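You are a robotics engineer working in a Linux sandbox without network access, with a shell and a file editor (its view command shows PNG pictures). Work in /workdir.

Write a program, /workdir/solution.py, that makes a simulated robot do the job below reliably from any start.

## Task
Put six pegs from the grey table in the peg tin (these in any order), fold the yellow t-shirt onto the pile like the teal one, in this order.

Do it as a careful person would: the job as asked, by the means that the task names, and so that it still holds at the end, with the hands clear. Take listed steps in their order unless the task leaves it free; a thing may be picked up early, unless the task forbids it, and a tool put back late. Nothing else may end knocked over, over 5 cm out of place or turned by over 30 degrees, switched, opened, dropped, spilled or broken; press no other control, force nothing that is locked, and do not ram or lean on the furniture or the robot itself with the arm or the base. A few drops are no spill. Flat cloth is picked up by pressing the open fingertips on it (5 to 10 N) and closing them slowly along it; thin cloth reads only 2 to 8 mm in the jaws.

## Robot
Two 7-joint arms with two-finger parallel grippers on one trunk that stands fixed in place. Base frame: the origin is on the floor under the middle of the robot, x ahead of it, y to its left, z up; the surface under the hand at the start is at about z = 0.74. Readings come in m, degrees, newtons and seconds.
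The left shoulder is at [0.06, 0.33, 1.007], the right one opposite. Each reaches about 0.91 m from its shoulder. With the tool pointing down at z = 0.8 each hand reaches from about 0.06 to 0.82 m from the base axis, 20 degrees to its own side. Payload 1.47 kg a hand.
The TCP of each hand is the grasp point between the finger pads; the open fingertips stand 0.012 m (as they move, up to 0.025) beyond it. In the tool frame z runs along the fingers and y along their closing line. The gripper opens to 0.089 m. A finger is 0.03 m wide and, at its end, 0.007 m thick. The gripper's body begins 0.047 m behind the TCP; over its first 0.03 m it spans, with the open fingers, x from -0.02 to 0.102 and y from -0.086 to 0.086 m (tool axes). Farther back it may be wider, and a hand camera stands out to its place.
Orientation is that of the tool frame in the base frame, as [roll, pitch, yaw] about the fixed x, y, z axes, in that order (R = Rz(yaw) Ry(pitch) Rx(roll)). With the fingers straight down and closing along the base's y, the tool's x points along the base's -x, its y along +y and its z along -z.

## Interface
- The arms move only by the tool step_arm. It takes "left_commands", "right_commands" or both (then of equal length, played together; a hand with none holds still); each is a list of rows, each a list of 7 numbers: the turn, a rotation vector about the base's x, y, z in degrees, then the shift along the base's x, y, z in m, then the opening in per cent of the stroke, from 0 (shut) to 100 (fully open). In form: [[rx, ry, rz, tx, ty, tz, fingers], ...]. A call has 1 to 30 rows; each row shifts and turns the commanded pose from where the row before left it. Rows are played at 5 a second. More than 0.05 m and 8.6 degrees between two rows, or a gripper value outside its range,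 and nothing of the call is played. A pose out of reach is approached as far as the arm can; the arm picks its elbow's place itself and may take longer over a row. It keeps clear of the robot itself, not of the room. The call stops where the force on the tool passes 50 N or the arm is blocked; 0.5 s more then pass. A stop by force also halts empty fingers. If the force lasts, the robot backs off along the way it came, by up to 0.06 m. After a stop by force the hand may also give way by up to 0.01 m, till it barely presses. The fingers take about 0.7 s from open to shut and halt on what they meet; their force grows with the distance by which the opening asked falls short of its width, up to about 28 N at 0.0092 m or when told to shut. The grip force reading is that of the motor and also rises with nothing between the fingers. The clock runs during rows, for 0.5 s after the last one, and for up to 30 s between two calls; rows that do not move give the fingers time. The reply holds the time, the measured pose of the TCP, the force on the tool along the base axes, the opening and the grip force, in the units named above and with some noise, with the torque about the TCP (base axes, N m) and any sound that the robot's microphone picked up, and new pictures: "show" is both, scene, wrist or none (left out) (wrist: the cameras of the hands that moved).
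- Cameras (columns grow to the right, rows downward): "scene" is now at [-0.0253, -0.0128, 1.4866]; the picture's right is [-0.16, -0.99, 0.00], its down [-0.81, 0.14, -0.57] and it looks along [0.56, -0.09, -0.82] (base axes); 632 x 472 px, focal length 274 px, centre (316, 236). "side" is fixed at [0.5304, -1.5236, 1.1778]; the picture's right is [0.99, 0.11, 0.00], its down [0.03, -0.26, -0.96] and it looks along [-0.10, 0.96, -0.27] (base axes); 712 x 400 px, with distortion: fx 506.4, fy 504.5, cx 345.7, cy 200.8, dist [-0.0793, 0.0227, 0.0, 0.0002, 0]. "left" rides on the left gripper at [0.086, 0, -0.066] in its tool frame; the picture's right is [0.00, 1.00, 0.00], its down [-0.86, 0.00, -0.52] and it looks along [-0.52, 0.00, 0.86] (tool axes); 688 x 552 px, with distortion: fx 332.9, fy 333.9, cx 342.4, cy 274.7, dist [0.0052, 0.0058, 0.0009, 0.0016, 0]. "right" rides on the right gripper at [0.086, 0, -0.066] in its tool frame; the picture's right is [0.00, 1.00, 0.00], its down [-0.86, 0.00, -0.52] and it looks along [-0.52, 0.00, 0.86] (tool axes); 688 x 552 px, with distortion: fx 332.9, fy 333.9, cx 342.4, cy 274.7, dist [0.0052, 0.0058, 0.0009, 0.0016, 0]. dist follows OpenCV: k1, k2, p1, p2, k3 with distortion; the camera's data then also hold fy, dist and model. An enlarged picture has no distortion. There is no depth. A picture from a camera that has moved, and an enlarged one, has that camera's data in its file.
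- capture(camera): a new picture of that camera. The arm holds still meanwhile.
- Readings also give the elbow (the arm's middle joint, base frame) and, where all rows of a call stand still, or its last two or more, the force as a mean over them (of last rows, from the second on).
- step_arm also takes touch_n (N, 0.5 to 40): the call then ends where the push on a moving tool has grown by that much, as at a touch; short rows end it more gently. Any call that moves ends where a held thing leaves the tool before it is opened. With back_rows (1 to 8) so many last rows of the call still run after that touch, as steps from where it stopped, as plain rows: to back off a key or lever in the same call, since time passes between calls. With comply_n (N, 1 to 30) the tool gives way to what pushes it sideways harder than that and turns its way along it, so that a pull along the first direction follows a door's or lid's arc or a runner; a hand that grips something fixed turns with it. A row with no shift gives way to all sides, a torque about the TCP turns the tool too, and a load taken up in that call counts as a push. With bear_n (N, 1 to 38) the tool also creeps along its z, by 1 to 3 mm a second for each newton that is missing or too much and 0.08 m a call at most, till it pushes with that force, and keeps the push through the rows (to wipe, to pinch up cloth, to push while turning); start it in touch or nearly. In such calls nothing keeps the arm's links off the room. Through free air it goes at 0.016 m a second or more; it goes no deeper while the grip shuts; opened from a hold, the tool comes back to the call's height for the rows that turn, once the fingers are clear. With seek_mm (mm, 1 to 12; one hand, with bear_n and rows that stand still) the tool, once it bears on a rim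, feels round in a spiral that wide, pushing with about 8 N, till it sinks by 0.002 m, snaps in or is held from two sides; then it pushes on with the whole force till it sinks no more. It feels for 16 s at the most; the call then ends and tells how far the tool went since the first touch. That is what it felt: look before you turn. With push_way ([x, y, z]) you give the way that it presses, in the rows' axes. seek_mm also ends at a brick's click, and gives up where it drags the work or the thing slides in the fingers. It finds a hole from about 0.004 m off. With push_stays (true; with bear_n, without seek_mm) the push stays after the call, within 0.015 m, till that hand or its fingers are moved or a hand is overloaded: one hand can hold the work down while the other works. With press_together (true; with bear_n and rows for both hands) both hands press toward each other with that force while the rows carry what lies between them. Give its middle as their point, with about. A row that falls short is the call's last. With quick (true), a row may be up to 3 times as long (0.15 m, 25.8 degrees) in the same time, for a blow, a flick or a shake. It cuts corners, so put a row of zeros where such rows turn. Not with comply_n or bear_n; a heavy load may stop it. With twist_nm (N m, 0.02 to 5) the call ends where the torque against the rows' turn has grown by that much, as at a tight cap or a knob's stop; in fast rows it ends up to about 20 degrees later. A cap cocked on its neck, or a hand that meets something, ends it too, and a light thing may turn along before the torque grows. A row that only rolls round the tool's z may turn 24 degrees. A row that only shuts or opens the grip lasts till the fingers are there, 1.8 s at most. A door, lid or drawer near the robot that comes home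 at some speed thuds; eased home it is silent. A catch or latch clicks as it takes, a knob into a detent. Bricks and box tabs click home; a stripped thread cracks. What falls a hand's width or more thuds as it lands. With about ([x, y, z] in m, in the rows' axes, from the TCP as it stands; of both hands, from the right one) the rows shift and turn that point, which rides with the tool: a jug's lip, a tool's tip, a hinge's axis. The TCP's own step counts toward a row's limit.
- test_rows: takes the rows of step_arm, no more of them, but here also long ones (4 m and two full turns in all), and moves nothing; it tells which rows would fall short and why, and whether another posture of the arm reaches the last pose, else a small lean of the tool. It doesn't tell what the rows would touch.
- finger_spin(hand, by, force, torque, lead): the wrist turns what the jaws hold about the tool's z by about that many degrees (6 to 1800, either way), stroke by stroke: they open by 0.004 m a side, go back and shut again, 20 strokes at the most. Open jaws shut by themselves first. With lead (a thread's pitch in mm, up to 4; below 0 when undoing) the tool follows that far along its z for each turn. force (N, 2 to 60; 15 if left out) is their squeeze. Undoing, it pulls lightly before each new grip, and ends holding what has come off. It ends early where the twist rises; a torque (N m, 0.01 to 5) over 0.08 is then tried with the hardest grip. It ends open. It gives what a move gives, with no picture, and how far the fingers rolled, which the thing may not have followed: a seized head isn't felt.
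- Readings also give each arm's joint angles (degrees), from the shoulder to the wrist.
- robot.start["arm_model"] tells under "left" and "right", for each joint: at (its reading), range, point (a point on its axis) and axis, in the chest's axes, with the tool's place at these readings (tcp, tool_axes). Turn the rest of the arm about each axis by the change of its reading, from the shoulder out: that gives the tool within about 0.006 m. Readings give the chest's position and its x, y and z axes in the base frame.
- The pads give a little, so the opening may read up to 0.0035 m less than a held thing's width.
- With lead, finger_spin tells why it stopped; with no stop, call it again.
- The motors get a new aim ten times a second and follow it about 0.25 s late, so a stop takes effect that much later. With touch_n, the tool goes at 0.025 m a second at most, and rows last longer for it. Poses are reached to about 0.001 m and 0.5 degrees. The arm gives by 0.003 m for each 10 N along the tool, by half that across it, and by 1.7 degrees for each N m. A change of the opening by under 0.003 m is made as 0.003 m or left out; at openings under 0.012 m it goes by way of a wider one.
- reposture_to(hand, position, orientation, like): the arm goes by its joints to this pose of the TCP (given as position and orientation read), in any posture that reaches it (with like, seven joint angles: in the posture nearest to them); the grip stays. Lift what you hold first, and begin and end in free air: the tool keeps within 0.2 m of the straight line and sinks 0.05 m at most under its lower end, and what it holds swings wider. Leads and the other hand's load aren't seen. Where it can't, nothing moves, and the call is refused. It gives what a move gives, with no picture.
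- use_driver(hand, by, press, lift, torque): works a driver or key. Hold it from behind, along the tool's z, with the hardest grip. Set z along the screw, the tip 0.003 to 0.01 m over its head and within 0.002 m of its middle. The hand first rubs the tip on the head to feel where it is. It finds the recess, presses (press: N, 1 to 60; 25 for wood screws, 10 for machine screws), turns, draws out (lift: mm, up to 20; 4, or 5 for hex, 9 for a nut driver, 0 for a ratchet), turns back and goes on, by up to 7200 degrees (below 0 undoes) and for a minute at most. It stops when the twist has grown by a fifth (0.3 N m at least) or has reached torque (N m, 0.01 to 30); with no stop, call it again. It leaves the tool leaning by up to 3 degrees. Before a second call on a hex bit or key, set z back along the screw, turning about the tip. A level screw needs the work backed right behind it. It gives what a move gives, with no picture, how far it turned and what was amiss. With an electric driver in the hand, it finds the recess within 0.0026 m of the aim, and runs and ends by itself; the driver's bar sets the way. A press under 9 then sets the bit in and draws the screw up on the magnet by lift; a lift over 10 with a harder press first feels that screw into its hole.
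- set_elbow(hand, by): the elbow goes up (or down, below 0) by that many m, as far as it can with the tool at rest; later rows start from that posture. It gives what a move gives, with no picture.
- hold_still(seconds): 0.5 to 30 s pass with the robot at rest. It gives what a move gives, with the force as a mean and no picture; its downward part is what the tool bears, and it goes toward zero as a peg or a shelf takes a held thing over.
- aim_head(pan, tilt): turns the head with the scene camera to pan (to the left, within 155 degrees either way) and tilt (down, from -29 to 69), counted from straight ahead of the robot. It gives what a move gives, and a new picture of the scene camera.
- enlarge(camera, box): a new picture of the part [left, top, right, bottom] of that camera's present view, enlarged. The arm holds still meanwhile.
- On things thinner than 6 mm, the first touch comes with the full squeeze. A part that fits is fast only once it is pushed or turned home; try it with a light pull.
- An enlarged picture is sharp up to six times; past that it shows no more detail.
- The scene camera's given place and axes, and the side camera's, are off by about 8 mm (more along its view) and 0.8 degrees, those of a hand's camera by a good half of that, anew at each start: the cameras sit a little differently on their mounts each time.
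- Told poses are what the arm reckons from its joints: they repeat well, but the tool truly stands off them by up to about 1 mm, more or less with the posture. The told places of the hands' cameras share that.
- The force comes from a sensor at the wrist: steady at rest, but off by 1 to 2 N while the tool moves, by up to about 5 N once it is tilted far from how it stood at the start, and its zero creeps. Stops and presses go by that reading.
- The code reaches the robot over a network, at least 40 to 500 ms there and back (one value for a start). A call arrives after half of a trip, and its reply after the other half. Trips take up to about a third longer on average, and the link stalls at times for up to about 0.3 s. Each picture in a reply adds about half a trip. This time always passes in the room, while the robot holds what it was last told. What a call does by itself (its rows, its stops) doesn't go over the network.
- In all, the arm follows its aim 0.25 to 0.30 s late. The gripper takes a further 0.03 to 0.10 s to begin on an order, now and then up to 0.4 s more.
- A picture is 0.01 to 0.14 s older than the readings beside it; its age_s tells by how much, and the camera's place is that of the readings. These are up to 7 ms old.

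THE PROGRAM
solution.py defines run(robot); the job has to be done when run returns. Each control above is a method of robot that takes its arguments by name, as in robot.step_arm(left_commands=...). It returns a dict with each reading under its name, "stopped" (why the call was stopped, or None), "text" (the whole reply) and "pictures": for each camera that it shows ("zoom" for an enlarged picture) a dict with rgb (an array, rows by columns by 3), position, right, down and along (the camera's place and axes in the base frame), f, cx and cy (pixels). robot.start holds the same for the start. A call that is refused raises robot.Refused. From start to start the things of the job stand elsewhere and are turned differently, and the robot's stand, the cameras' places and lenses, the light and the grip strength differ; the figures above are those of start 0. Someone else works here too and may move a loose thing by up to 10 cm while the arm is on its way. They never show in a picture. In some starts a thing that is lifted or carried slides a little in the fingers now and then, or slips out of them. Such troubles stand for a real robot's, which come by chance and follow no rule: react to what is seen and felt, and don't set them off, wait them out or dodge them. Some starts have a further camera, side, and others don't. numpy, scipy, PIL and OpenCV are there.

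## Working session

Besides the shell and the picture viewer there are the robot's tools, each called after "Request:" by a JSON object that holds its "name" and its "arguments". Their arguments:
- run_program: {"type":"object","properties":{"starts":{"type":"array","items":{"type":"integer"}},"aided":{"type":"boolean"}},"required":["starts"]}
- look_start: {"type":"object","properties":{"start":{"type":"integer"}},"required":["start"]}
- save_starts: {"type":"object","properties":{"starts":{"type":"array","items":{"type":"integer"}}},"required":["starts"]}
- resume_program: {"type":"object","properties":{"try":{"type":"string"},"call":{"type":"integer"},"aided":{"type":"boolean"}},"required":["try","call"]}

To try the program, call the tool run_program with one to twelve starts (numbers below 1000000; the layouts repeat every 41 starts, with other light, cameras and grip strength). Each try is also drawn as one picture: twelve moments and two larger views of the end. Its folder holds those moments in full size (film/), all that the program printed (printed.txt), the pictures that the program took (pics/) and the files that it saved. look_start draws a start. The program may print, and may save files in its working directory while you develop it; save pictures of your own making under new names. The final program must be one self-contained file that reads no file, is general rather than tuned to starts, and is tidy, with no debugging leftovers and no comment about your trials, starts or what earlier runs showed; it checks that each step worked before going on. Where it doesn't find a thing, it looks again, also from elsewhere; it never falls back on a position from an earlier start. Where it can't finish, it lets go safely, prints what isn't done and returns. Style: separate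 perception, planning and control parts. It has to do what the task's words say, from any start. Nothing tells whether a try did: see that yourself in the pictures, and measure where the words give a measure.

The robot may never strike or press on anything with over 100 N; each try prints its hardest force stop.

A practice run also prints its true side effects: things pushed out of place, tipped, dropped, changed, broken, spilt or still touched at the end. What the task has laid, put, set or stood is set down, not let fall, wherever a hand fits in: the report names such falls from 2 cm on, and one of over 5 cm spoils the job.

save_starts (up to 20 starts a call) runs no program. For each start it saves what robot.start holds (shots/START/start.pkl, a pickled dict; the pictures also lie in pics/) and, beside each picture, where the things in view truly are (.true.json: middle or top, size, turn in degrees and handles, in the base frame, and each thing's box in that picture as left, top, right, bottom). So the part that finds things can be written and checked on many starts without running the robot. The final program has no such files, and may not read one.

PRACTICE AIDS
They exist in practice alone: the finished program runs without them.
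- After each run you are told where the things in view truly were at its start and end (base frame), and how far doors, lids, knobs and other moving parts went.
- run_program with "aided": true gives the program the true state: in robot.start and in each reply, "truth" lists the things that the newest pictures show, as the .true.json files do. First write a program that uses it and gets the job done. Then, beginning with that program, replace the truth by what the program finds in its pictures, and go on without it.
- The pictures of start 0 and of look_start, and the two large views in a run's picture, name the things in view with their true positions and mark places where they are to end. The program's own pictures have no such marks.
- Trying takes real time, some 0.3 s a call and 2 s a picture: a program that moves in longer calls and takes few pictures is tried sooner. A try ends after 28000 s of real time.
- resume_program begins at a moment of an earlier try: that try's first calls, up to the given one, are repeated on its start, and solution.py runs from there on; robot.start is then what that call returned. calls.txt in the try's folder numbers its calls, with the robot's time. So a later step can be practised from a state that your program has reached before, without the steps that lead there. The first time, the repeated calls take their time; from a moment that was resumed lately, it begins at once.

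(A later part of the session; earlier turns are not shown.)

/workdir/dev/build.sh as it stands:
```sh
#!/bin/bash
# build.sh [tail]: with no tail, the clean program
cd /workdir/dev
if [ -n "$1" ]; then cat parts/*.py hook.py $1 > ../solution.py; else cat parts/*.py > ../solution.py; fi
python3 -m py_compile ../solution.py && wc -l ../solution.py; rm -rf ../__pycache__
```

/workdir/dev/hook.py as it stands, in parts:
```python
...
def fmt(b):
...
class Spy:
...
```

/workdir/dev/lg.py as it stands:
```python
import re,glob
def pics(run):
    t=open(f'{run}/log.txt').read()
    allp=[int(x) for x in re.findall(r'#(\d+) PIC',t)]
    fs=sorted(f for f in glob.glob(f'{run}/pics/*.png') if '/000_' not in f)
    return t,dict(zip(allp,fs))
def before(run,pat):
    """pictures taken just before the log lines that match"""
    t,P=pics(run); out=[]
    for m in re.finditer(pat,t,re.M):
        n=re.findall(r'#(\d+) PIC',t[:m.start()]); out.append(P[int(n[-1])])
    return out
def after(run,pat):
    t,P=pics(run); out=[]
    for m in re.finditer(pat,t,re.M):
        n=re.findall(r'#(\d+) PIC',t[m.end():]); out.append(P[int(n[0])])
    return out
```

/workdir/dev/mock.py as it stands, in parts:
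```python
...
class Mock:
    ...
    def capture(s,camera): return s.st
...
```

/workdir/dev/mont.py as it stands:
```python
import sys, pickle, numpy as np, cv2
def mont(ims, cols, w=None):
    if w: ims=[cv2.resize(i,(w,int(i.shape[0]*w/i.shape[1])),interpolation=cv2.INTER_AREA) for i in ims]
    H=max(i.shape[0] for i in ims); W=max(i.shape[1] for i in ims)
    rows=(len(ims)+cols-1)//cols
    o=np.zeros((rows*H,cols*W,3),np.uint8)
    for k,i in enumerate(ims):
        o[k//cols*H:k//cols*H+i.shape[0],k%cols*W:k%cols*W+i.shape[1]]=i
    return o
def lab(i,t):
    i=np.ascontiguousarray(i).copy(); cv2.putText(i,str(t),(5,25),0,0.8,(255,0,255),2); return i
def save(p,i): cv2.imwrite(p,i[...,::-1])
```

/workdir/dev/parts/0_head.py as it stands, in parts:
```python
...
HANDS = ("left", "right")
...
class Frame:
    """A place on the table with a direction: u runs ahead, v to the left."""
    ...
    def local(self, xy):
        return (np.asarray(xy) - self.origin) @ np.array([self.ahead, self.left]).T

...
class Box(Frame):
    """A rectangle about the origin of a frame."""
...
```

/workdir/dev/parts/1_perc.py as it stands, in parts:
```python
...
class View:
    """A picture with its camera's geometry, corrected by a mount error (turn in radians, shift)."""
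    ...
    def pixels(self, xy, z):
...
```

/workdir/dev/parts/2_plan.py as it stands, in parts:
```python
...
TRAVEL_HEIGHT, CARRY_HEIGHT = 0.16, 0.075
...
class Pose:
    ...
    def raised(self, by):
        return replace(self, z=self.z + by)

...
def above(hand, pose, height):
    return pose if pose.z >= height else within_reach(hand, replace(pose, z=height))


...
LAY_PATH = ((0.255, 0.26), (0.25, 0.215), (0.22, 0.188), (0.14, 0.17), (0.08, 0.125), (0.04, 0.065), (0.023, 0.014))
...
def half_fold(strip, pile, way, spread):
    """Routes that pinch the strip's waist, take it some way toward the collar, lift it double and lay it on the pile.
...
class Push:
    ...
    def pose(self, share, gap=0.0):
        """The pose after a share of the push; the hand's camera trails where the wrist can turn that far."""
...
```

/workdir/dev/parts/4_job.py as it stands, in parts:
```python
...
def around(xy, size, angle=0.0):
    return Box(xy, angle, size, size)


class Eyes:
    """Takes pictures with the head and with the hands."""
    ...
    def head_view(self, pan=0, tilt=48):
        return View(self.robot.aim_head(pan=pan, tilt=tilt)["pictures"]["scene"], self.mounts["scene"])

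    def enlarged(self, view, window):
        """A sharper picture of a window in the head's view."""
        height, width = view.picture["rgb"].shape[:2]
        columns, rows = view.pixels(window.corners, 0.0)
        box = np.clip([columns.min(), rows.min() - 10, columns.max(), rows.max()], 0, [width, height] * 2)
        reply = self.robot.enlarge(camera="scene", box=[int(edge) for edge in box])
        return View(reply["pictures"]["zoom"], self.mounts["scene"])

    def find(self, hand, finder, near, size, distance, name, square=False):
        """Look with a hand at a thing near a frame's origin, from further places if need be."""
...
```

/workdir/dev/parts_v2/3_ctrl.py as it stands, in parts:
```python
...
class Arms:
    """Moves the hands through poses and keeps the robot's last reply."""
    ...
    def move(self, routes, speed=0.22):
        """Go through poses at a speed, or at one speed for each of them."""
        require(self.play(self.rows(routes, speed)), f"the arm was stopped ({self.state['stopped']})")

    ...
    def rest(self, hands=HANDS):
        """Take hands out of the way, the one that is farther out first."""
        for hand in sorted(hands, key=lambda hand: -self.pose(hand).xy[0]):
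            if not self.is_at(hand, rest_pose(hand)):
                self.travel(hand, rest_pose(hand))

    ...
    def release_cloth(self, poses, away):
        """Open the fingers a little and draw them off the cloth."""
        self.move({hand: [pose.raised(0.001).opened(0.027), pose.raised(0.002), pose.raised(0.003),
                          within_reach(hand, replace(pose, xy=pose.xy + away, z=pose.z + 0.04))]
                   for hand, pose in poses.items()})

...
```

```bash
cd /workdir/runs; cat 01[0-5]_*/log.txt 022_*/log.txt | grep TEXT | sed 's/[0-9.-]\+/N/g' | cut -c1-150 | sort | uniq -c | sort -rn | head -20; for r in 022_*; do echo -n "$(grep -c '^grasp.*True' $r/log.txt)/$(grep -c '^grasp.*False' $r/log.txt)/$(grep -c '^set_down.*False' $r/log.txt)/$(grep -c '^pick_up.*None' $r/log.txt)/$(grep -c '^push' $r/log.txt) "; done; cd ../dev; python3 pp.py 022 258 250 2>&1 | cut -c1-170
```

```text
    306    TEXT stopped in row N (left hand): the force on the tool changed by as much as was asked; the commanded pose now lies on the row's line, as far alo
    155    TEXT every row is in reach
    126    TEXT left hand out of reach, approached as far as the arm can: row N (row N: the arm would meet the other arm; short by N m and N degrees)
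     77    TEXT stopped in row N (right hand): the force on the tool changed by as much as was asked; the commanded pose now lies on the row's line, as far al
     19    TEXT right hand would fall short: row N, N, N, N, N (row N: the arm is stretched; short by N m and N degrees; no clear posture reaches the last pos
      9    TEXT right hand out of reach, approached as far as the arm can: row N (row N: the arm would meet the other arm; short by N m and N degrees)
      5    TEXT stops so far: N, the hardest at N N
      5    TEXT right hand would fall short: row N, N, N, N, N (row N: joint N at its end (N is at the shoulder); short by N m and N degrees; no clear posture
      5    TEXT right hand out of reach, approached as far as the arm can: row N (row N: joint N at its end (N is at the shoulder); short by N m and N degrees
      4    TEXT right hand would fall short: row N, N, N, N (row N: the arm is stretched; short by N m and N degrees; no clear posture reaches the last pose f
      3    TEXT stopped in row N (right hand): the force on the tool passed its limit at N N (the readings are from after the stop); the commanded pose is now
      3    TEXT right hand would fall short: row N (row N: the arm would meet the other arm; short by N m and N degrees; another posture of the arm reaches th
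      2    TEXT stopped in row N (right hand): the held thing left the tool; the commanded pose is now the measured one
      2    TEXT right hand would fall short: row N, N, N, N (row N: joint N at its end (N is at the shoulder); short by N m and N degrees; no clear posture re
      2    TEXT right hand would fall short: row N, N (row N: the arm would meet the other arm; short by N m and N degrees; another posture of the arm reaches
      2    TEXT right hand out of reach, approached as far as the arm can: row N (row N: the arm is stretched; short by N m and N degrees)
      2    TEXT left hand would fall short: row N, N (row N: the arm would meet the other arm; short by N m and N degrees; another posture of the arm reaches 
      2    TEXT left hand would fall short: row N (row N: the arm would meet the other arm; short by N m and N degrees; another posture of the arm reaches the
8/0/0/0/5 9/0/0/0/5 9/0/0/0/5 9/0/0/0/9 9/0/0/0/5 8/1/0/1/4 8/0/0/0/4 8/0/0/0/0 6/0/0/0/0 7/0/0/0/3 9/0/0/0/6 7/0/0/0/5 258 F f111 l-20,-40 o0.013 len70 sl-4 z0.015 F[0.7,-0.1,0.8] b(68,-13,-7) t(76,-25,-17)
258 F f99 l0,-40 o0.013 len69 sl26 z0.014 F[0.8,-0.4,0.6] b(72,-4,4) t(72,-5,4)
258 F f-77 l10,10 o0.051 len55 sl-32 z0.008 F[0.0,-0.4,0.8] b(52,14,1) t(51,12,1)
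258 F f105 l0,-30 o0.013 len70 sl27 z0.010 F[0.1,-0.3,0.8] b(73,-4,3) t(74,-6,4)
258 F f-72 l10,0 o0.089 len45 sl-22 z-0.007 F[-0.3,-0.4,0.6] b(44,-1,0) t(46,0,0)
258 F f109 l0,-10 o0.051 len117 sl11 z0.004 F[-0.4,-0.8,-0.2] b(120,-8,2) t(122,-9,4)
258 F f201 l-20,0 o0.089 len107 sl-4 z-0.005 F[0.3,-0.8,0.8] b(95,2,0) t(111,12,5)
258 T f-69 l13,0 o0.078 len230 sl10 z-0.003 F[-0.8,-0.5,0.8] b(228,-18,-2) t(229,-18,-3) y(243,-19,0)
258 T f21 l13,0 o0.078 len141 sl-6 z-0.002 F[-0.2,-0.5,0.7] b(136,5,3) t(141,7,4) y(148,7,0)
250 F f81 l10,0 o0.089 len173 sl10 z-0.007 F[0.1,0.2,0.5] b(168,-8,4) t(171,-9,2)
250 F f171 l-10,0 o0.087 len76 sl-14 z-0.006 F[-0.3,0.2,-0.3] b(72,9,9) t(71,16,9)
250 T f-94 l13,0 o0.078 len150 sl24 z-0.003 F[0.0,0.0,0.9] b(148,-37,-8) t(141,-33,-8) y(149,-32,0)
250 T f-9 l13,0 o0.078 len55 sl-13 z-0.002 F[-0.2,0.0,0.2] b(49,4,0) t(53,4,1) y(56,4,0)
250 T f-99 l13,0 o0.078 len23 sl0 z-0.004 F[-0.1,-0.2,0.4] b(27,-5,-5) t(25,-5,-5) y(25,-4,0)
```

```bash
cd /workdir/runs; grep -c "TEXT.*hand out of reach.*would meet" 01[0-5]_*/log.txt 022_*/log.txt | grep -v ":0" | tr '\n' ' '; echo; grep -l "held thing left" */log.txt | tr '\n' ' '; echo; grep -B1 "hand out of reach" 022_*/log.txt | cut -c1-330 | head -24
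```

```text
011_start94/log.txt:1 012_start138/log.txt:2 012_start145/log.txt:7 014_start168/log.txt:5 014_start180/log.txt:60 014_start196/log.txt:60 
012_start138/log.txt 012_start146/log.txt 
022_start258/log.txt-  #237 t434 r1087  r4 P(0.891,-0.558,0.014 y-81 l40,6 o0.0127) F[0.8,-0.4,0.6] q[-20,84,5,29,25,33,43]
022_start258/log.txt:   TEXT right hand out of reach, approached as far as the arm can: row 4 (row 4: the arm is stretched; short by 0.004 m and 1.0 degrees)
```

```bash
cd /workdir/runs; grep -h -B3 -A1 "held thing left" 012_start138/log.txt 012_start146/log.txt | cut -c1-200; grep -h -B4 -A3 "^pick_up.*None" 022_*/log.txt | cut -c1-200; cd ../dev; cat mock2.py | head -60
```

```text
  #211 t374 r1073  r15 P(0.539,-0.060,0.103 y-60 l10,-17 o0.0888) F[-0.2,-0.6,-0.2] q[17,25,24,104,-34,61,117]
  #212 t377 r1130  r16 P(0.641,-0.228,0.004 y-60 l10,-17 o0.0904) F[-3.1,3.3,8.8] q[2,37,16,103,-44,44,107]
  #213 t379 r1142  r4 P(0.623,-0.206,0.054 y-60 l10,-17 o0.0888) F[0.0,-0.7,0.1] q[3,30,18,105,-39,49,106]
   TEXT stopped in row 3 (right hand): the held thing left the tool; the commanded pose is now the measured one
  #214 t383 r1148  r19 P(0.300,-0.550,0.281 y60 l-0,0 o0.0888) F[-0.2,0.3,0.1] q[-12,-33,-23,131,-12,80,-90]
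--
  #245 t450 r1204  r15 P(0.513,-0.078,0.101 y-89 l0,-20 o0.0888) F[0.4,1.0,0.9] q[9,29,33,100,-32,73,144]
  #246 t455 r1270  r22 P(0.562,-0.349,0.008 y-88 l1,-19 o0.0916) F[-1.4,10.0,17.4] q[-16,27,22,119,-44,45,126]
  #247 t457 r1280  r4 P(0.552,-0.324,0.075 y-89 l-0,-21 o0.0888) F[0.3,0.5,0.3] q[-15,19,26,118,-35,55,122]
   TEXT stopped in row 4 (right hand): the held thing left the tool; the commanded pose is now the measured one
  #248 t462 r1287  r22 P(0.299,-0.551,0.280 y60 l-0,0 o0.0888) F[0.9,0.7,0.3] q[-16,-32,-21,132,-11,80,-91]
  #52 t81 r115 REPOSTURE left [-40, -53, 9, 170, 26, 51, -56] None
  #53 t82 r117  l2 P(0.324,0.439,0.110 y-8 l20,-3 o0.0359) F[0.0,0.4,-0.1] q[-36,-46,9,175,30,38,-59]
  #55 PIC capture {'camera': 'left'} peg tin [0.854, 0.449, 0.744] -100.0; llow t-shirt [0.535, 0.018, 0.742] ; fudge box [0.435, -0.71, 0.75] -8.0; teal t-shirt [0.589, -0.397, 0.771] -102.0; blue t-
find_pegs [B(0.356,0.435 a0.0 0.400x0.400)] -> [B(0.429,0.267 a58.1 0.098x0.015)]
pick_up [B(0.357,0.437 a173.3 0.098x0.015),{left:20,right:0}] -> [None,None]
  #56 t86 r122  l2 P(0.324,0.439,0.160 y-8 l20,-3 o0.0359) F[0.1,0.3,-0.1] q[-40,-53,9,170,27,51,-56]
  #57 t88 r125 REPOSTURE left [-65, -20, 35, 146, 37, 39, -60] None
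  #58 t89 r127  l2 P(0.442,0.512,0.110 y-2 l20,-1 o0.0359) F[0.1,0.6,0.0] q[-63,-13,36,150,39,28,-62]
# dry run of the shirt job and peg job with fake perception
import sys,json,numpy as np,os
sys.path.insert(0,'/workdir/dev'); os.chdir('/tmp')
from mock import Mock
import glob
for f in sorted(glob.glob('/workdir/dev/parts/*.py')): exec(open(f).read())
L=json.load(open('/workdir/dev/layouts.json'))
class M(Mock):
    def step_arm(s,**k):
        json.dumps(k); st=Mock.step_arm(s,**k)
        for h in HANDS:
            if k.get(h+'_commands'):
                g=k[h+'_commands'][-1][6]; st[h+'_opening']=g/100*STROKE if g else 0.015
        return st
    def test_rows(s,**k):
        json.dumps(k); assert all(len(v)<=30 for v in k.values()),[len(v) for v in k.values()]; return {'text':'ok'}
    def reposture_to(s,**k):
        json.dumps(k); h=k['hand']; s.st=dict(s.st); s.st[h+'_position']=k['position']; s.st[h+'_orientation']=k['orientation']; s.st[h+'_joint angles']=k['like']; return s.st
for n in sys.argv[1:]:
    T=L[n]; r=M(int(n)); arms=Arms(r); eyes=Eyes(r,arms)
    sh=Frame(np.array(T['shirt'][:2]),T['shirt'][2]).moved(-.232); tin=Box(np.array(T['tin'][:2]),T['tin'][2],.16,.15); pile=Box(np.array(T['teal'][:2]),T['teal'][2],.214,.177)
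    th=Things(sh,tin,pile); arms.rest()
    find_pegs=lambda v,w,s:[cur[0]]; tin_is_at=lambda *a:True; lies_by_cloth=lambda *a:False
    pj=PegJob(arms,eyes,th); pk=pj.pick_up; cur=[None]
    def pick(p,s): cur[0]=p; return pk(p,s)
    pj.pick_up=pick
    for p in T['pegs']: pj.put_away(Box(np.array(p[:2]),p[2],.098,.015))
    print('pegs',pj.count,r.st['time_s'])
    find_shirt=lambda v,w:sh; find_cloth=lambda v,w:1; shirt_by_side=lambda *a:sh.moved(v=.023); overhang=lambda *a:0; strip_frame=lambda p,n:n
    find_pile=find_packet=lambda v,w:replace(pile,origin=w.origin,angle=w.angle)
    ShirtJob(arms,eyes,th).run(); arms.let_go(); print(n,'ok',r.st['time_s'])
```

```bash
cd /workdir/dev; grep -n "^pick_up\|^grasp\|^loose\|^search" ../runs/022_start262/log.txt | cut -c1-170; grep -B5 "^grasp.*False" ../runs/022_start262/log.txt | cut -c1-200; python3 - <<'EOF'
from lg import pics
from mont import *
t,P=pics('/workdir/runs/022_start262')
ks=[k for k in P if 50<k<70]; print(ks)
save('m0.png',mont([cv2.imread(P[k])[...,::-1] for k in ks[:3]],3,450))
EOF
```

```text
48:loose_pegs [] -> [B(0.427,0.256 a58.8 0.098x0.015),B(0.475,0.511 a177.5 0.098x0.015),B(0.357,0.437 a173.3 0.098x0.015),B(0.392,-0.267 a106.9 0.098x0.015),B(0.553,-0.58
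58:grasp [left,P(0.361,0.435,0.007 y-8 l20,-3 o0.036)] -> False
64:pick_up [B(0.357,0.437 a173.3 0.098x0.015),{left:20,right:0}] -> [None,None]
73:grasp [left,P(0.479,0.509,0.007 y-4 l20,-1 o0.036)] -> True
74:pick_up [B(0.475,0.511 a177.5 0.098x0.015),{left:20,right:0}] -> [left,P(0.479,0.509,0.007 y-4 l20,-1 o0.036)]
92:grasp [left,P(0.428,0.260,0.007 y59 l10,17 o0.036)] -> True
93:pick_up [B(0.427,0.256 a58.8 0.098x0.015),{left:20,right:0}] -> [left,P(0.428,0.260,0.007 y59 l10,17 o0.036)]
111:grasp [left,P(0.390,-0.268,0.007 y-74 l5,-19 o0.036)] -> True
112:pick_up [B(0.392,-0.267 a106.9 0.098x0.015),{left:20,right:0}] -> [left,P(0.390,-0.268,0.007 y-74 l5,-19 o0.036)]
131:grasp [right,P(0.338,-0.479,0.003 y32 l0,0 o0.036)] -> True
132:pick_up [B(0.342,-0.481 a-147.7 0.098x0.015),{left:20,right:0}] -> [right,P(0.338,-0.479,0.003 y32 l0,0 o0.036)]
150:grasp [left,P(0.375,-0.267,0.007 y-63 l9,-18 o0.036)] -> True
151:pick_up [B(0.373,-0.262 a-62.1 0.098x0.015),{left:20}] -> [left,P(0.375,-0.267,0.007 y-63 l9,-18 o0.036)]
170:grasp [right,P(0.546,-0.584,0.003 y-4 l0,-0 o0.036)] -> True
171:pick_up [B(0.553,-0.587 a175.2 0.098x0.015),{left:20,right:0}] -> [right,P(0.546,-0.584,0.003 y-4 l0,-0 o0.036)]
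189:grasp [left,P(0.375,-0.267,0.007 y-62 l9,-18 o0.036)] -> True
190:pick_up [B(0.373,-0.262 a-62.1 0.098x0.015),{left:20}] -> [left,P(0.375,-0.267,0.007 y-62 l9,-18 o0.036)]
209:loose_pegs [] -> [B(0.451,0.411 a173.0 0.098x0.015)]
217:grasp [left,P(0.453,0.408,0.007 y-8 l20,-3 o0.036)] -> True
218:pick_up [B(0.451,0.411 a173.0 0.098x0.015),{left:20,right:0}] -> [left,P(0.453,0.408,0.007 y-8 l20,-3 o0.036)]
237:loose_pegs [] -> []
  #46 t72 r105  l3 P(0.361,0.435,0.025 y-8 l20,-3 o0.0356) F[0.0,0.6,-0.6] q[-6,-11,-7,169,62,6,-82]
  #47 t74 r107 ['touch_n'] l4 P(0.361,0.434,0.007 y-7 l20,-2 o0.0356) F[0.1,0.5,-0.2] q[0,-5,-11,165,83,5,-100]
  #48 t76 r108  l2 P(0.361,0.434,0.007 y-7 l20,-2 o0.0) F[0.0,0.4,-0.2] q[0,-5,-11,165,82,5,-100]
  #49 t77 r111  l2 P(0.361,0.434,0.007 y-7 l20,-2 o0.0359) F[0.0,0.5,-0.2] q[0,-5,-11,165,82,5,-100]
  #50 t78 r112  l2 P(0.361,0.436,0.067 y-8 l20,-2 o0.0359) F[0.3,0.4,0.0] q[-24,-25,5,172,36,18,-59]
grasp [left,P(0.361,0.435,0.007 y-8 l20,-3 o0.036)] -> False
[55, 60, 66]
```

View /workdir/dev/m0.png

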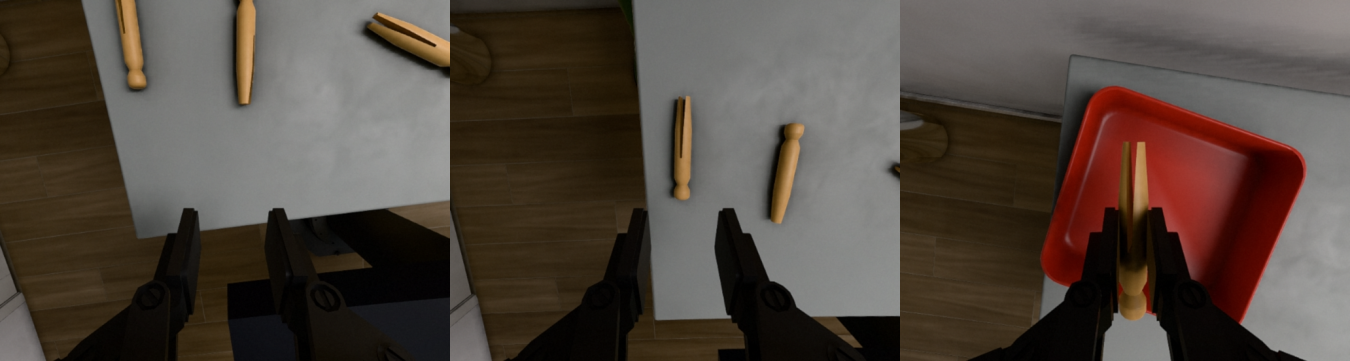

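```bash
cd /workdir/dev; ls ../runs/022_start267/film; python3 -c "
import cv2,glob
for f in sorted(glob.glob('/workdir/runs/022_start267/film/*'))[-3:]: print(f,cv2.imread(f).shape)
print(cv2.imread('/workdir/runs/022_start267/film.png').shape)"
```

```text
00_0s.png
01_20s.png
02_42s.png
03_66s.png
04_88s.png
05_110s.png
06_131s.png
07_167s.png
08_204s.png
09_254s.png
10_317s.png
11_375s.png
/workdir/runs/022_start267/film/09_254s.png (400, 640, 3)
/workdir/runs/022_start267/film/10_317s.png (400, 640, 3)
/workdir/runs/022_start267/film/11_375s.png (400, 640, 3)
(1000, 1280, 3)
```

```bash
cd /workdir/dev; python3 -c "
from mont import *
ims=[cv2.imread(f'/workdir/runs/022_start{s}/film.png')[600:,:,::-1] for s in (267,263)]
save('m0.png',mont(ims,1))"
```

```text
(no output)
```

View /workdir/dev/m0.png

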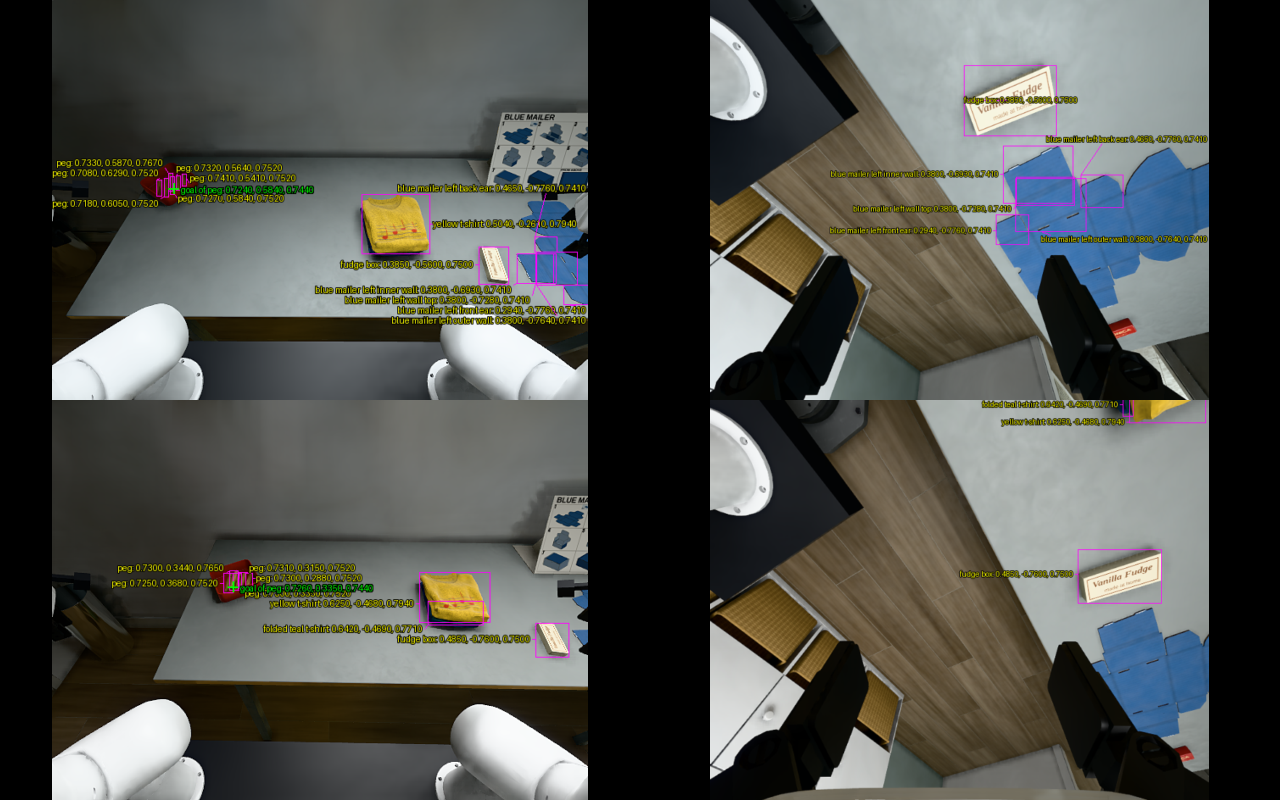

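```bash
cd /workdir/dev; grep -A16 "^laying_place" ../runs/022_start267/log.txt | cut -c1-150; grep "^strip_frame" ../runs/022_start267/log.txt;  ls ../runs/022_start267/pics | head -8 | tr '\n' ' '; grep "^calibrate" ../runs/022_start267/log.txt | cut -c1-120
```

```text
laying_place [B(0.523,-0.258 a4.4 0.213x0.177),B(0.523,-0.258 a4.4 0.213x0.177)] -> B(0.523,-0.258 a4.4 0.213x0.177)
  #179 t321 r1040 REPOSTURE right [-41, -30, -2, 132, -1, 78, -102] None
  #180 t325 r1046 REPOSTURE left [-18, -14, 25, 138, 17, 55, 87] None
  #181 t327 r1048  l3 P(0.445,0.245,0.055 y91 l-0,-8 o0.048) F[0.6,0.9,0.5] q[-18,0,27,145,14,35,88]
  #182 t332 r1057 REPOSTURE right [10, 28, 45, 97, -17, 57, 149] None
  #183 t334 r1059  r3 P(0.446,0.124,0.055 y-90 l-0,8 o0.0488) F[0.2,-0.2,0.7] q[13,37,40,103,-25,44,153]
   TEXT every row is in reach
  #185 t336 r1067  l4 P(0.446,0.244,0.006 y91 l-0,-8 o0.048) F[-0.2,0.0,1.2] q[-16,9,26,146,9,25,91] r4 P(0.446,0.124,0.006 y-90 l0,8 o0.0488) F[0.4,0
  #186 t344 r1175 ['bear_n'] l8 P(0.448,0.244,0.006 y90 l0,-8 o0.0076) F[0.7,0.2,8.1] q[-16,10,25,146,9,25,91] r8 P(0.449,0.126,0.006 y-90 l1,8 o0.007
  #187 t347 r1247  l13 P(0.665,0.238,0.298 y90 l-0,-8 o0.0076) F[0.8,-0.1,0.2] q[-9,30,22,63,-3,87,101] r13 P(0.665,0.116,0.297 y-89 l15,20 o0.0072) F
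  #188 t354 r1364  l27 P(0.660,-0.188,0.303 y94 l20,-25 o0.0072) F[0.2,-0.3,-0.2] q[28,44,22,52,-12,54,138] r27 P(0.668,-0.308,0.304 y-86 l-1,8 o0.006
  #189 t357 r1457  l15 P(0.427,-0.205,0.059 y94 l1,-8 o0.0072) F[-0.4,0.7,0.5] q[37,40,22,89,-14,46,156] r15 P(0.437,-0.325,0.058 y-86 l-0,8 o0.0068) 
  #190 t360 r1490  l4 P(0.408,-0.207,0.097 y94 l0,-8 o0.0272) F[-0.2,0.7,0.1] q[37,36,23,90,-12,50,157] r4 P(0.417,-0.326,0.097 y-85 l-1,8 o0.0268) F[
  #191 t362 r1492  l2 P(0.408,-0.208,0.160 y94 l0,-8 o0.0272) F[-0.1,0.6,0.1] q[36,32,26,86,-11,59,157] r2 P(0.417,-0.326,0.161 y-85 l-1,8 o0.0268) F[
  #192 t368 r1500 REPOSTURE left [-40, -30, -2, 132, -1, 78, -102] None
fold_onto [B(0.523,-0.258 a4.4 0.213x0.177),F(0.241,0.190 a-1.6)] -> None
  #193 t370 r1503 REPOSTURE right [8, -8, 1, 111, 0, 67, 4] None
strip_frame [arr(73875, 2),F(0.241,0.184 a-1.9)] -> F(0.241,0.190 a-1.6)
000_left.json 000_left.png 000_right.json 000_right.png 000_scene.json 000_scene.png 000_side.json 000_side.png calibrate [] -> [-0.0053, -0.0061, -0.0038, 0.005, -0.0027, -0.0028]
calibrate [] -> [-0.004, 0.0023, 0.0024, -0.0033, -0.0013, -0.0029]
```

```bash
cd /workdir/dev; cat > x4b.py <<'EOF'

def truth_line(tag, out, fr):
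    t = out.get("truth") or []
    t = t["things"] if isinstance(t, dict) else t
    j = [x for x in t if x["name"] == "yellow t-shirt"]
    if not j: print(tag, "no truth"); return
    c = np.array(j[0]["own_corners"][:2] + [j[0]["neck"]] + j[0]["corners"])
    print(tag, str(np.round(1000 * np.column_stack([fr.local(c[:, :2]), c[:, 2] - .74])).astype(int).tolist()).replace(" ", ""), j[0]["top_z"], j[0]["centre"][2])
def run(robot):
    robot = Spy(robot)
    arms = Arms(robot); arms.asked = {"left": 0.0, "right": 0.0}
    pile = Box(np.array(PILE[:2]), PILE[2], .214, .177)
    globals()["LAY_PATH"] = LAY
    routes = half_fold(Frame(np.array(STRIP[:2]), STRIP[2]), pile, 0.24, 8)
    arms.move({h: r[7:] for h, r in routes.items()}, LSPEED)
    finish(arms, routes, pile)
    arms.move({hand: [above(hand, arms.pose(hand), TRAVEL_HEIGHT)] for hand in HANDS})
    arms.rest(["left"])
    eyes = Eyes(robot, arms)
    b = eyes.find("right", find_packet, pile, 0.5, 0.3, "folded shirt", square=True)
    print(fmt(b))
    arms.rest()
    v = View(robot.capture(camera="side")["pictures"]["side"])
    c, r = v.pixels(pile.origin[None], 0.04)
    out = robot.enlarge(camera="side", box=[int(c[0] - 64), int(r[0] - 30), int(c[0] + 64), int(r[0] + 30)])
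    truth_line("end", out, pile)
    eyes.enlarged(eyes.head_view(), around(pile.origin, 0.32))
def finish(arms, routes, pile):
    arms.release_cloth({hand: route[-1] for hand, route in routes.items()}, -0.02 * pile.ahead)
PILE, STRIP = (0.523, -0.258, 4.4), (0.241, 0.190, -1.6)
LAY, LSPEED = LAY_PATH, 0.15
EOF
cp x4b.py x4.py; ./build.sh x4.py
```

```text
1476 ../solution.py
```

Request:
{"name": "resume_program", "arguments": {"try": "022_start267", "call": 188, "aided": true}}

```text
start 267: the program ran to its end; ended at 373 s after 13 calls; force stops 0; side effects: none; picture: runs/023_start267/film.png
truly, at the start (base frame, m): peg middle [0.312, -0.175, 0.748], turned -88.0 degrees; peg tin top [0.724, 0.584, 0.744], turned 57.0 degrees; peg middle [0.516, 0.527, 0.748], turned 16.0 degrees; peg middle [0.329, -0.379, 0.748], turned -110.0 degrees; peg middle [0.362, -0.234, 0.748], turned -88.0 degrees; peg middle [0.411, 0.439, 0.748], turned 125.0 degrees; peg middle [0.279, 0.478, 0.748], turned 101.0 degrees; yellow t-shirt middle [0.468, 0.16, 0.742], its own corners (two of the hem, then the upper outer ends) [[0.237, 0.327, 0.742], [0.237, -0.006, 0.742], [0.583, -0.092, 0.743], [0.583, 0.412, 0.743]], the middle of its top edge [0.671, 0.16, 0.742], 100% lying open; folded teal t-shirt middle [0.522, -0.259, 0.771], turned -86.0 degrees; folded blue t-shirt middle [0.535, -0.253, 0.75], turned -89.0 degrees
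truly, at the end (base frame, m): peg middle [0.708, 0.629, 0.752], turned 21.0 degrees; peg tin top [0.724, 0.584, 0.744], turned 57.0 degrees; peg middle [0.741, 0.541, 0.752], turned 21.0 degrees; peg middle [0.727, 0.584, 0.752], turned -160.0 degrees; peg middle [0.718, 0.605, 0.752], turned 21.0 degrees; peg middle [0.732, 0.564, 0.752], turned 20.0 degrees; peg middle [0.733, 0.587, 0.767], turned 21.0 degrees; yellow t-shirt middle [0.504, -0.259, 0.796], its own corners (two of the hem, then the upper outer ends) [[0.582, -0.214, 0.786], [0.573, -0.288, 0.789], [0.57, -0.257, 0.783], [0.546, -0.269, 0.798]], the middle of its top edge [0.628, -0.249, 0.783], 29% lying open; fudge box middle [0.385, -0.56, 0.75], turned -8.0 degrees; blue mailer left inner wall middle [0.38, -0.693, 0.741], turned to 0.0 degrees (shut 90.0, open 0.0); blue mailer left wall top middle [0.38, -0.728, 0.741], turned to 0.0 degrees (shut 90.0, open 0.0); blue mailer left front ear middle [0.294, -0.776, 0.741], turned to -0.0 degrees (shut 90.0, open 0.0); blue mailer left outer wall middle [0.38, -0.764, 0.741], turned to -0.0 degrees (shut 90.0, open 0.0); blue mailer left back ear middle [0.465, -0.776, 0.741], turned to 0.0 degrees (shut 90.0, open 0.0)
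truly, parts that move: blue mailer left inner wall turns from 90 (shut) to 0 (open) degrees: 0 at the start, 0 to 0 on the way, 0 at the end; blue mailer left wall top turns from 90 (shut) to 0 (open) degrees: 0 at the start, 0 to 0 on the way, 0 at the end; blue mailer left front ear turns from 90 (shut) to 0 (open) degrees: -0 at the start, -0 to -0 on the way, -0 at the end; blue mailer left outer wall turns from 90 (shut) to 0 (open) degrees: -0 at the start, -0 to -0 on the way, -0 at the end; blue mailer left back ear turns from 90 (shut) to 0 (open) degrees: 0 at the start, 0 to 0 on the way, 0 at the end
B(0.518,-0.252 a3.1 0.232x0.189)
end [[62,39,46],[48,-34,49],[105,1,43],[-113,82,50],[-117,-76,52],[100,-95,64],[100,90,49]] 0.82 0.796
```

```bash
cd /workdir/dev; cat > sv.py <<'EOF'
import sys,glob
from mont import *
rows=[]
for r in sys.argv[1:]:
    run=glob.glob(f'/workdir/runs/{r}*')[0]; z=sorted(glob.glob(run+'/pics/*_zoom.png'))[-2:]
    a,b=[cv2.imread(f)[...,::-1] for f in z]; c=cv2.imread(sorted(glob.glob(run+'/pics/*_right.png'))[-1])[60:380,200:490,::-1]
    rows.append(lab(np.hstack([cv2.resize(i,(int(i.shape[1]*260/i.shape[0]),260),interpolation=cv2.INTER_AREA) for i in (a,b,c)]),r))
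save('m0.png',mont(rows,1))
EOF
python3 sv.py 023
```

```text
(no output)
```

View /workdir/dev/m0.png

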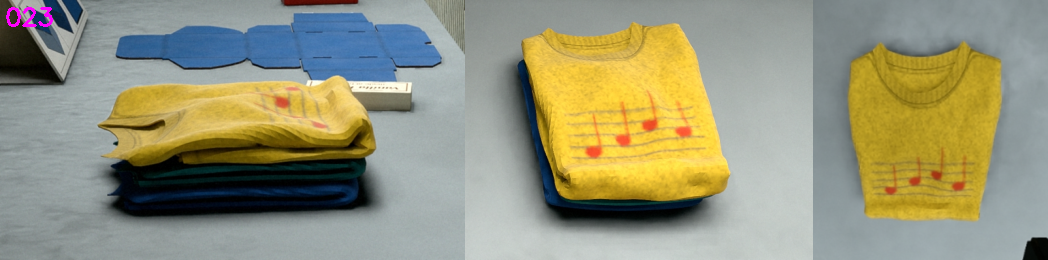

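```bash
cd /workdir/dev; cp x4b.py x4.py; cat >> x4.py <<'EOF'
def finish(arms, routes, pile):
    last = {hand: route[-1] for hand, route in routes.items()}
    arms.release_cloth(last, -0.02 * pile.ahead)
    for du in (0.0,):
        pat = {h: replace(p, xy=p.xy + du * pile.ahead, opening=0.02) for h, p in last.items()}
        arms.move({h: [p.raised(0.04), p.raised(0.002), p.raised(0.002), p.raised(0.002), p.raised(0.04)] for h, p in pat.items()}, 0.08)
EOF
./build.sh x4.py
```

```text
1482 ../solution.py
```

Request:
{"name": "resume_program", "arguments": {"try": "022_start267", "call": 188, "aided": true}}

```text
start 267: the program ran to its end; ended at 377 s after 14 calls; force stops 0; side effects: none; picture: runs/024_start267/film.png
truly, at the start (base frame, m): peg middle [0.312, -0.175, 0.748], turned -88.0 degrees; peg tin top [0.724, 0.584, 0.744], turned 57.0 degrees; peg middle [0.516, 0.527, 0.748], turned 16.0 degrees; peg middle [0.329, -0.379, 0.748], turned -110.0 degrees; peg middle [0.362, -0.234, 0.748], turned -88.0 degrees; peg middle [0.411, 0.439, 0.748], turned 125.0 degrees; peg middle [0.279, 0.478, 0.748], turned 101.0 degrees; yellow t-shirt middle [0.468, 0.16, 0.742], its own corners (two of the hem, then the upper outer ends) [[0.237, 0.327, 0.742], [0.237, -0.006, 0.742], [0.583, -0.092, 0.743], [0.583, 0.412, 0.743]], the middle of its top edge [0.671, 0.16, 0.742], 100% lying open; folded teal t-shirt middle [0.522, -0.259, 0.771], turned -86.0 degrees; folded blue t-shirt middle [0.535, -0.253, 0.75], turned -89.0 degrees
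truly, at the end (base frame, m): peg middle [0.708, 0.629, 0.752], turned 21.0 degrees; peg tin top [0.724, 0.584, 0.744], turned 57.0 degrees; peg middle [0.741, 0.541, 0.752], turned 21.0 degrees; peg middle [0.727, 0.584, 0.752], turned -160.0 degrees; peg middle [0.718, 0.605, 0.752], turned 21.0 degrees; peg middle [0.732, 0.564, 0.752], turned 20.0 degrees; peg middle [0.733, 0.587, 0.767], turned 21.0 degrees; yellow t-shirt middle [0.504, -0.259, 0.796], its own corners (two of the hem, then the upper outer ends) [[0.582, -0.214, 0.786], [0.573, -0.288, 0.789], [0.57, -0.257, 0.783], [0.546, -0.269, 0.798]], the middle of its top edge [0.628, -0.249, 0.783], 29% lying open; fudge box middle [0.385, -0.56, 0.75], turned -8.0 degrees; blue mailer left inner wall middle [0.38, -0.693, 0.741], turned to 0.0 degrees (shut 90.0, open 0.0); blue mailer left wall top middle [0.38, -0.728, 0.741], turned to 0.0 degrees (shut 90.0, open 0.0); blue mailer left front ear middle [0.294, -0.776, 0.741], turned to -0.0 degrees (shut 90.0, open 0.0); blue mailer left outer wall middle [0.38, -0.764, 0.741], turned to -0.0 degrees (shut 90.0, open 0.0); blue mailer left back ear middle [0.465, -0.776, 0.741], turned to 0.0 degrees (shut 90.0, open 0.0)
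truly, parts that move: blue mailer left inner wall turns from 90 (shut) to 0 (open) degrees: 0 at the start, 0 to 0 on the way, 0 at the end; blue mailer left wall top turns from 90 (shut) to 0 (open) degrees: 0 at the start, 0 to 0 on the way, 0 at the end; blue mailer left outer wall turns from 90 (shut) to 0 (open) degrees: -0 at the start, -0 to -0 on the way, -0 at the end; blue mailer left front ear turns from 90 (shut) to 0 (open) degrees: -0 at the start, -0 to -0 on the way, -0 at the end; blue mailer left back ear turns from 90 (shut) to 0 (open) degrees: 0 at the start, 0 to 0 on the way, 0 at the end
B(0.517,-0.252 a3.1 0.234x0.190)
end [[62,39,46],[48,-34,49],[105,1,43],[-114,84,45],[-118,-77,65],[100,-95,64],[100,90,49]] 0.819 0.796
```

```bash
cd /workdir/dev; cp x4b.py x4.py; cat >> x4.py <<'EOF'
LAY = ((0.255, 0.26), (0.25, 0.215), (0.22, 0.185), (0.14, 0.155), (0.08, 0.1), (0.045, 0.04), (0.033, 0.016), (0.02, 0.01))
EOF
./build.sh x4.py
```

```text
1477 ../solution.py
```

Request:
{"name": "resume_program", "arguments": {"try": "022_start267", "call": 188, "aided": true}}

```text
start 267: the program ran to its end; ended at 374 s after 13 calls; force stops 0; side effects: none; picture: runs/025_start267/film.png
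truly, at the start (base frame, m): peg middle [0.312, -0.175, 0.748], turned -88.0 degrees; peg tin top [0.724, 0.584, 0.744], turned 57.0 degrees; peg middle [0.516, 0.527, 0.748], turned 16.0 degrees; peg middle [0.329, -0.379, 0.748], turned -110.0 degrees; peg middle [0.362, -0.234, 0.748], turned -88.0 degrees; peg middle [0.411, 0.439, 0.748], turned 125.0 degrees; peg middle [0.279, 0.478, 0.748], turned 101.0 degrees; yellow t-shirt middle [0.468, 0.16, 0.742], its own corners (two of the hem, then the upper outer ends) [[0.237, 0.327, 0.742], [0.237, -0.006, 0.742], [0.583, -0.092, 0.743], [0.583, 0.412, 0.743]], the middle of its top edge [0.671, 0.16, 0.742], 100% lying open; folded teal t-shirt middle [0.522, -0.259, 0.771], turned -86.0 degrees; folded blue t-shirt middle [0.535, -0.253, 0.75], turned -89.0 degrees
truly, at the end (base frame, m): peg middle [0.708, 0.629, 0.752], turned 21.0 degrees; peg tin top [0.724, 0.584, 0.744], turned 57.0 degrees; peg middle [0.741, 0.541, 0.752], turned 21.0 degrees; peg middle [0.727, 0.584, 0.752], turned -160.0 degrees; peg middle [0.718, 0.605, 0.752], turned 21.0 degrees; peg middle [0.732, 0.564, 0.752], turned 20.0 degrees; peg middle [0.733, 0.587, 0.767], turned 21.0 degrees; yellow t-shirt middle [0.514, -0.26, 0.795], its own corners (two of the hem, then the upper outer ends) [[0.593, -0.225, 0.792], [0.586, -0.282, 0.795], [0.592, -0.251, 0.789], [0.563, -0.254, 0.804]], the middle of its top edge [0.628, -0.252, 0.783], 29% lying open; fudge box middle [0.385, -0.56, 0.75], turned -8.0 degrees; blue mailer left inner wall middle [0.38, -0.693, 0.741], turned to 0.0 degrees (shut 90.0, open 0.0); blue mailer left wall top middle [0.38, -0.728, 0.741], turned to 0.0 degrees (shut 90.0, open 0.0); blue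 mailer left front ear middle [0.294, -0.776, 0.741], turned to -0.0 degrees (shut 90.0, open 0.0); blue mailer left outer wall middle [0.38, -0.764, 0.741], turned to -0.0 degrees (shut 90.0, open 0.0); blue mailer left back ear middle [0.465, -0.776, 0.741], turned to 0.0 degrees (shut 90.0, open 0.0)
truly, parts that move: blue mailer left inner wall turns from 90 (shut) to 0 (open) degrees: 0 at the start, 0 to 0 on the way, 0 at the end; blue mailer left wall top turns from 90 (shut) to 0 (open) degrees: 0 at the start, 0 to 0 on the way, 0 at the end; blue mailer left outer wall turns from 90 (shut) to 0 (open) degrees: -0 at the start, -0 to -0 on the way, -0 at the end; blue mailer left front ear turns from 90 (shut) to 0 (open) degrees: -0 at the start, -0 to -0 on the way, -0 at the end; blue mailer left back ear turns from 90 (shut) to 0 (open) degrees: 0 at the start, 0 to 0 on the way, 0 at the end
B(0.519,-0.254 a0.8 0.231x0.197)
end [[72,28,52],[61,-29,55],[105,-2,43],[-110,83,58],[-113,-78,58],[93,-110,59],[99,93,49]] 0.817 0.795
```

```bash
cd /workdir/dev; python3 sv.py 023 024 025
```

```text
(no output)
```

View /workdir/dev/m0.png

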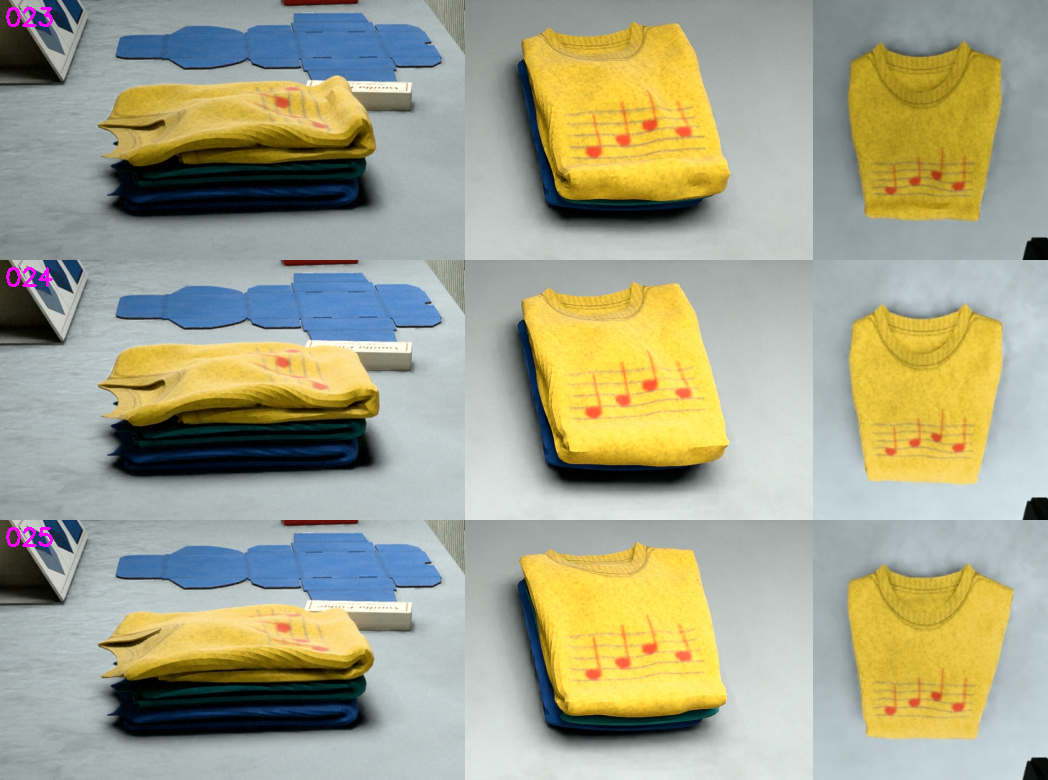

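```bash
cd /workdir/dev; cp x4b.py x4.py; cat >> x4.py <<'EOF'
LAY = ((0.255, 0.26), (0.25, 0.215), (0.22, 0.19), (0.14, 0.17), (0.085, 0.12), (0.05, 0.045), (0.035, 0.017), (0.021, 0.011))
EOF
./build.sh x4.py
```

```text
1477 ../solution.py
```

Request:
{"name": "resume_program", "arguments": {"try": "022_start267", "call": 188, "aided": true}}

```text
start 267: the program ran to its end; ended at 374 s after 13 calls; force stops 0; side effects: none; picture: runs/026_start267/film.png
truly, at the start (base frame, m): peg middle [0.312, -0.175, 0.748], turned -88.0 degrees; peg tin top [0.724, 0.584, 0.744], turned 57.0 degrees; peg middle [0.516, 0.527, 0.748], turned 16.0 degrees; peg middle [0.329, -0.379, 0.748], turned -110.0 degrees; peg middle [0.362, -0.234, 0.748], turned -88.0 degrees; peg middle [0.411, 0.439, 0.748], turned 125.0 degrees; peg middle [0.279, 0.478, 0.748], turned 101.0 degrees; yellow t-shirt middle [0.468, 0.16, 0.742], its own corners (two of the hem, then the upper outer ends) [[0.237, 0.327, 0.742], [0.237, -0.006, 0.742], [0.583, -0.092, 0.743], [0.583, 0.412, 0.743]], the middle of its top edge [0.671, 0.16, 0.742], 100% lying open; folded teal t-shirt middle [0.522, -0.259, 0.771], turned -86.0 degrees; folded blue t-shirt middle [0.535, -0.253, 0.75], turned -89.0 degrees
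truly, at the end (base frame, m): peg middle [0.708, 0.629, 0.752], turned 21.0 degrees; peg tin top [0.724, 0.584, 0.744], turned 57.0 degrees; peg middle [0.741, 0.541, 0.752], turned 21.0 degrees; peg middle [0.727, 0.584, 0.752], turned -160.0 degrees; peg middle [0.718, 0.605, 0.752], turned 21.0 degrees; peg middle [0.732, 0.564, 0.752], turned 20.0 degrees; peg middle [0.733, 0.587, 0.767], turned 21.0 degrees; yellow t-shirt middle [0.504, -0.26, 0.796], its own corners (two of the hem, then the upper outer ends) [[0.579, -0.209, 0.789], [0.569, -0.288, 0.786], [0.572, -0.256, 0.782], [0.541, -0.256, 0.802]], the middle of its top edge [0.627, -0.254, 0.783], 30% lying open; fudge box middle [0.385, -0.56, 0.75], turned -8.0 degrees; blue mailer left inner wall middle [0.38, -0.693, 0.741], turned to 0.0 degrees (shut 90.0, open 0.0); blue mailer left wall top middle [0.38, -0.728, 0.741], turned to 0.0 degrees (shut 90.0, open 0.0); blue mailer left front ear middle [0.294, -0.776, 0.741], turned to -0.0 degrees (shut 90.0, open 0.0); blue mailer left outer wall middle [0.38, -0.764, 0.741], turned to -0.0 degrees (shut 90.0, open 0.0); blue mailer left back ear middle [0.465, -0.776, 0.741], turned to 0.0 degrees (shut 90.0, open 0.0)
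truly, parts that move: blue mailer left inner wall turns from 90 (shut) to 0 (open) degrees: 0 at the start, 0 to 0 on the way, 0 at the end; blue mailer left wall top turns from 90 (shut) to 0 (open) degrees: 0 at the start, 0 to 0 on the way, 0 at the end; blue mailer left outer wall turns from 90 (shut) to 0 (open) degrees: -0 at the start, -0 to -0 on the way, -0 at the end; blue mailer left front ear turns from 90 (shut) to 0 (open) degrees: -0 at the start, -0 to -0 on the way, -0 at the end; blue mailer left back ear turns from 90 (shut) to 0 (open) degrees: 0 at the start, 0 to 0 on the way, 0 at the end
B(0.516,-0.255 a0.7 0.234x0.192)
end [[60,45,49],[44,-33,46],[104,-4,43],[-107,88,50],[-115,-77,71],[95,-101,60],[100,85,50]] 0.82 0.796
```

```bash
cd /workdir/dev; python3 sv.py 026
```

```text
(no output)
```

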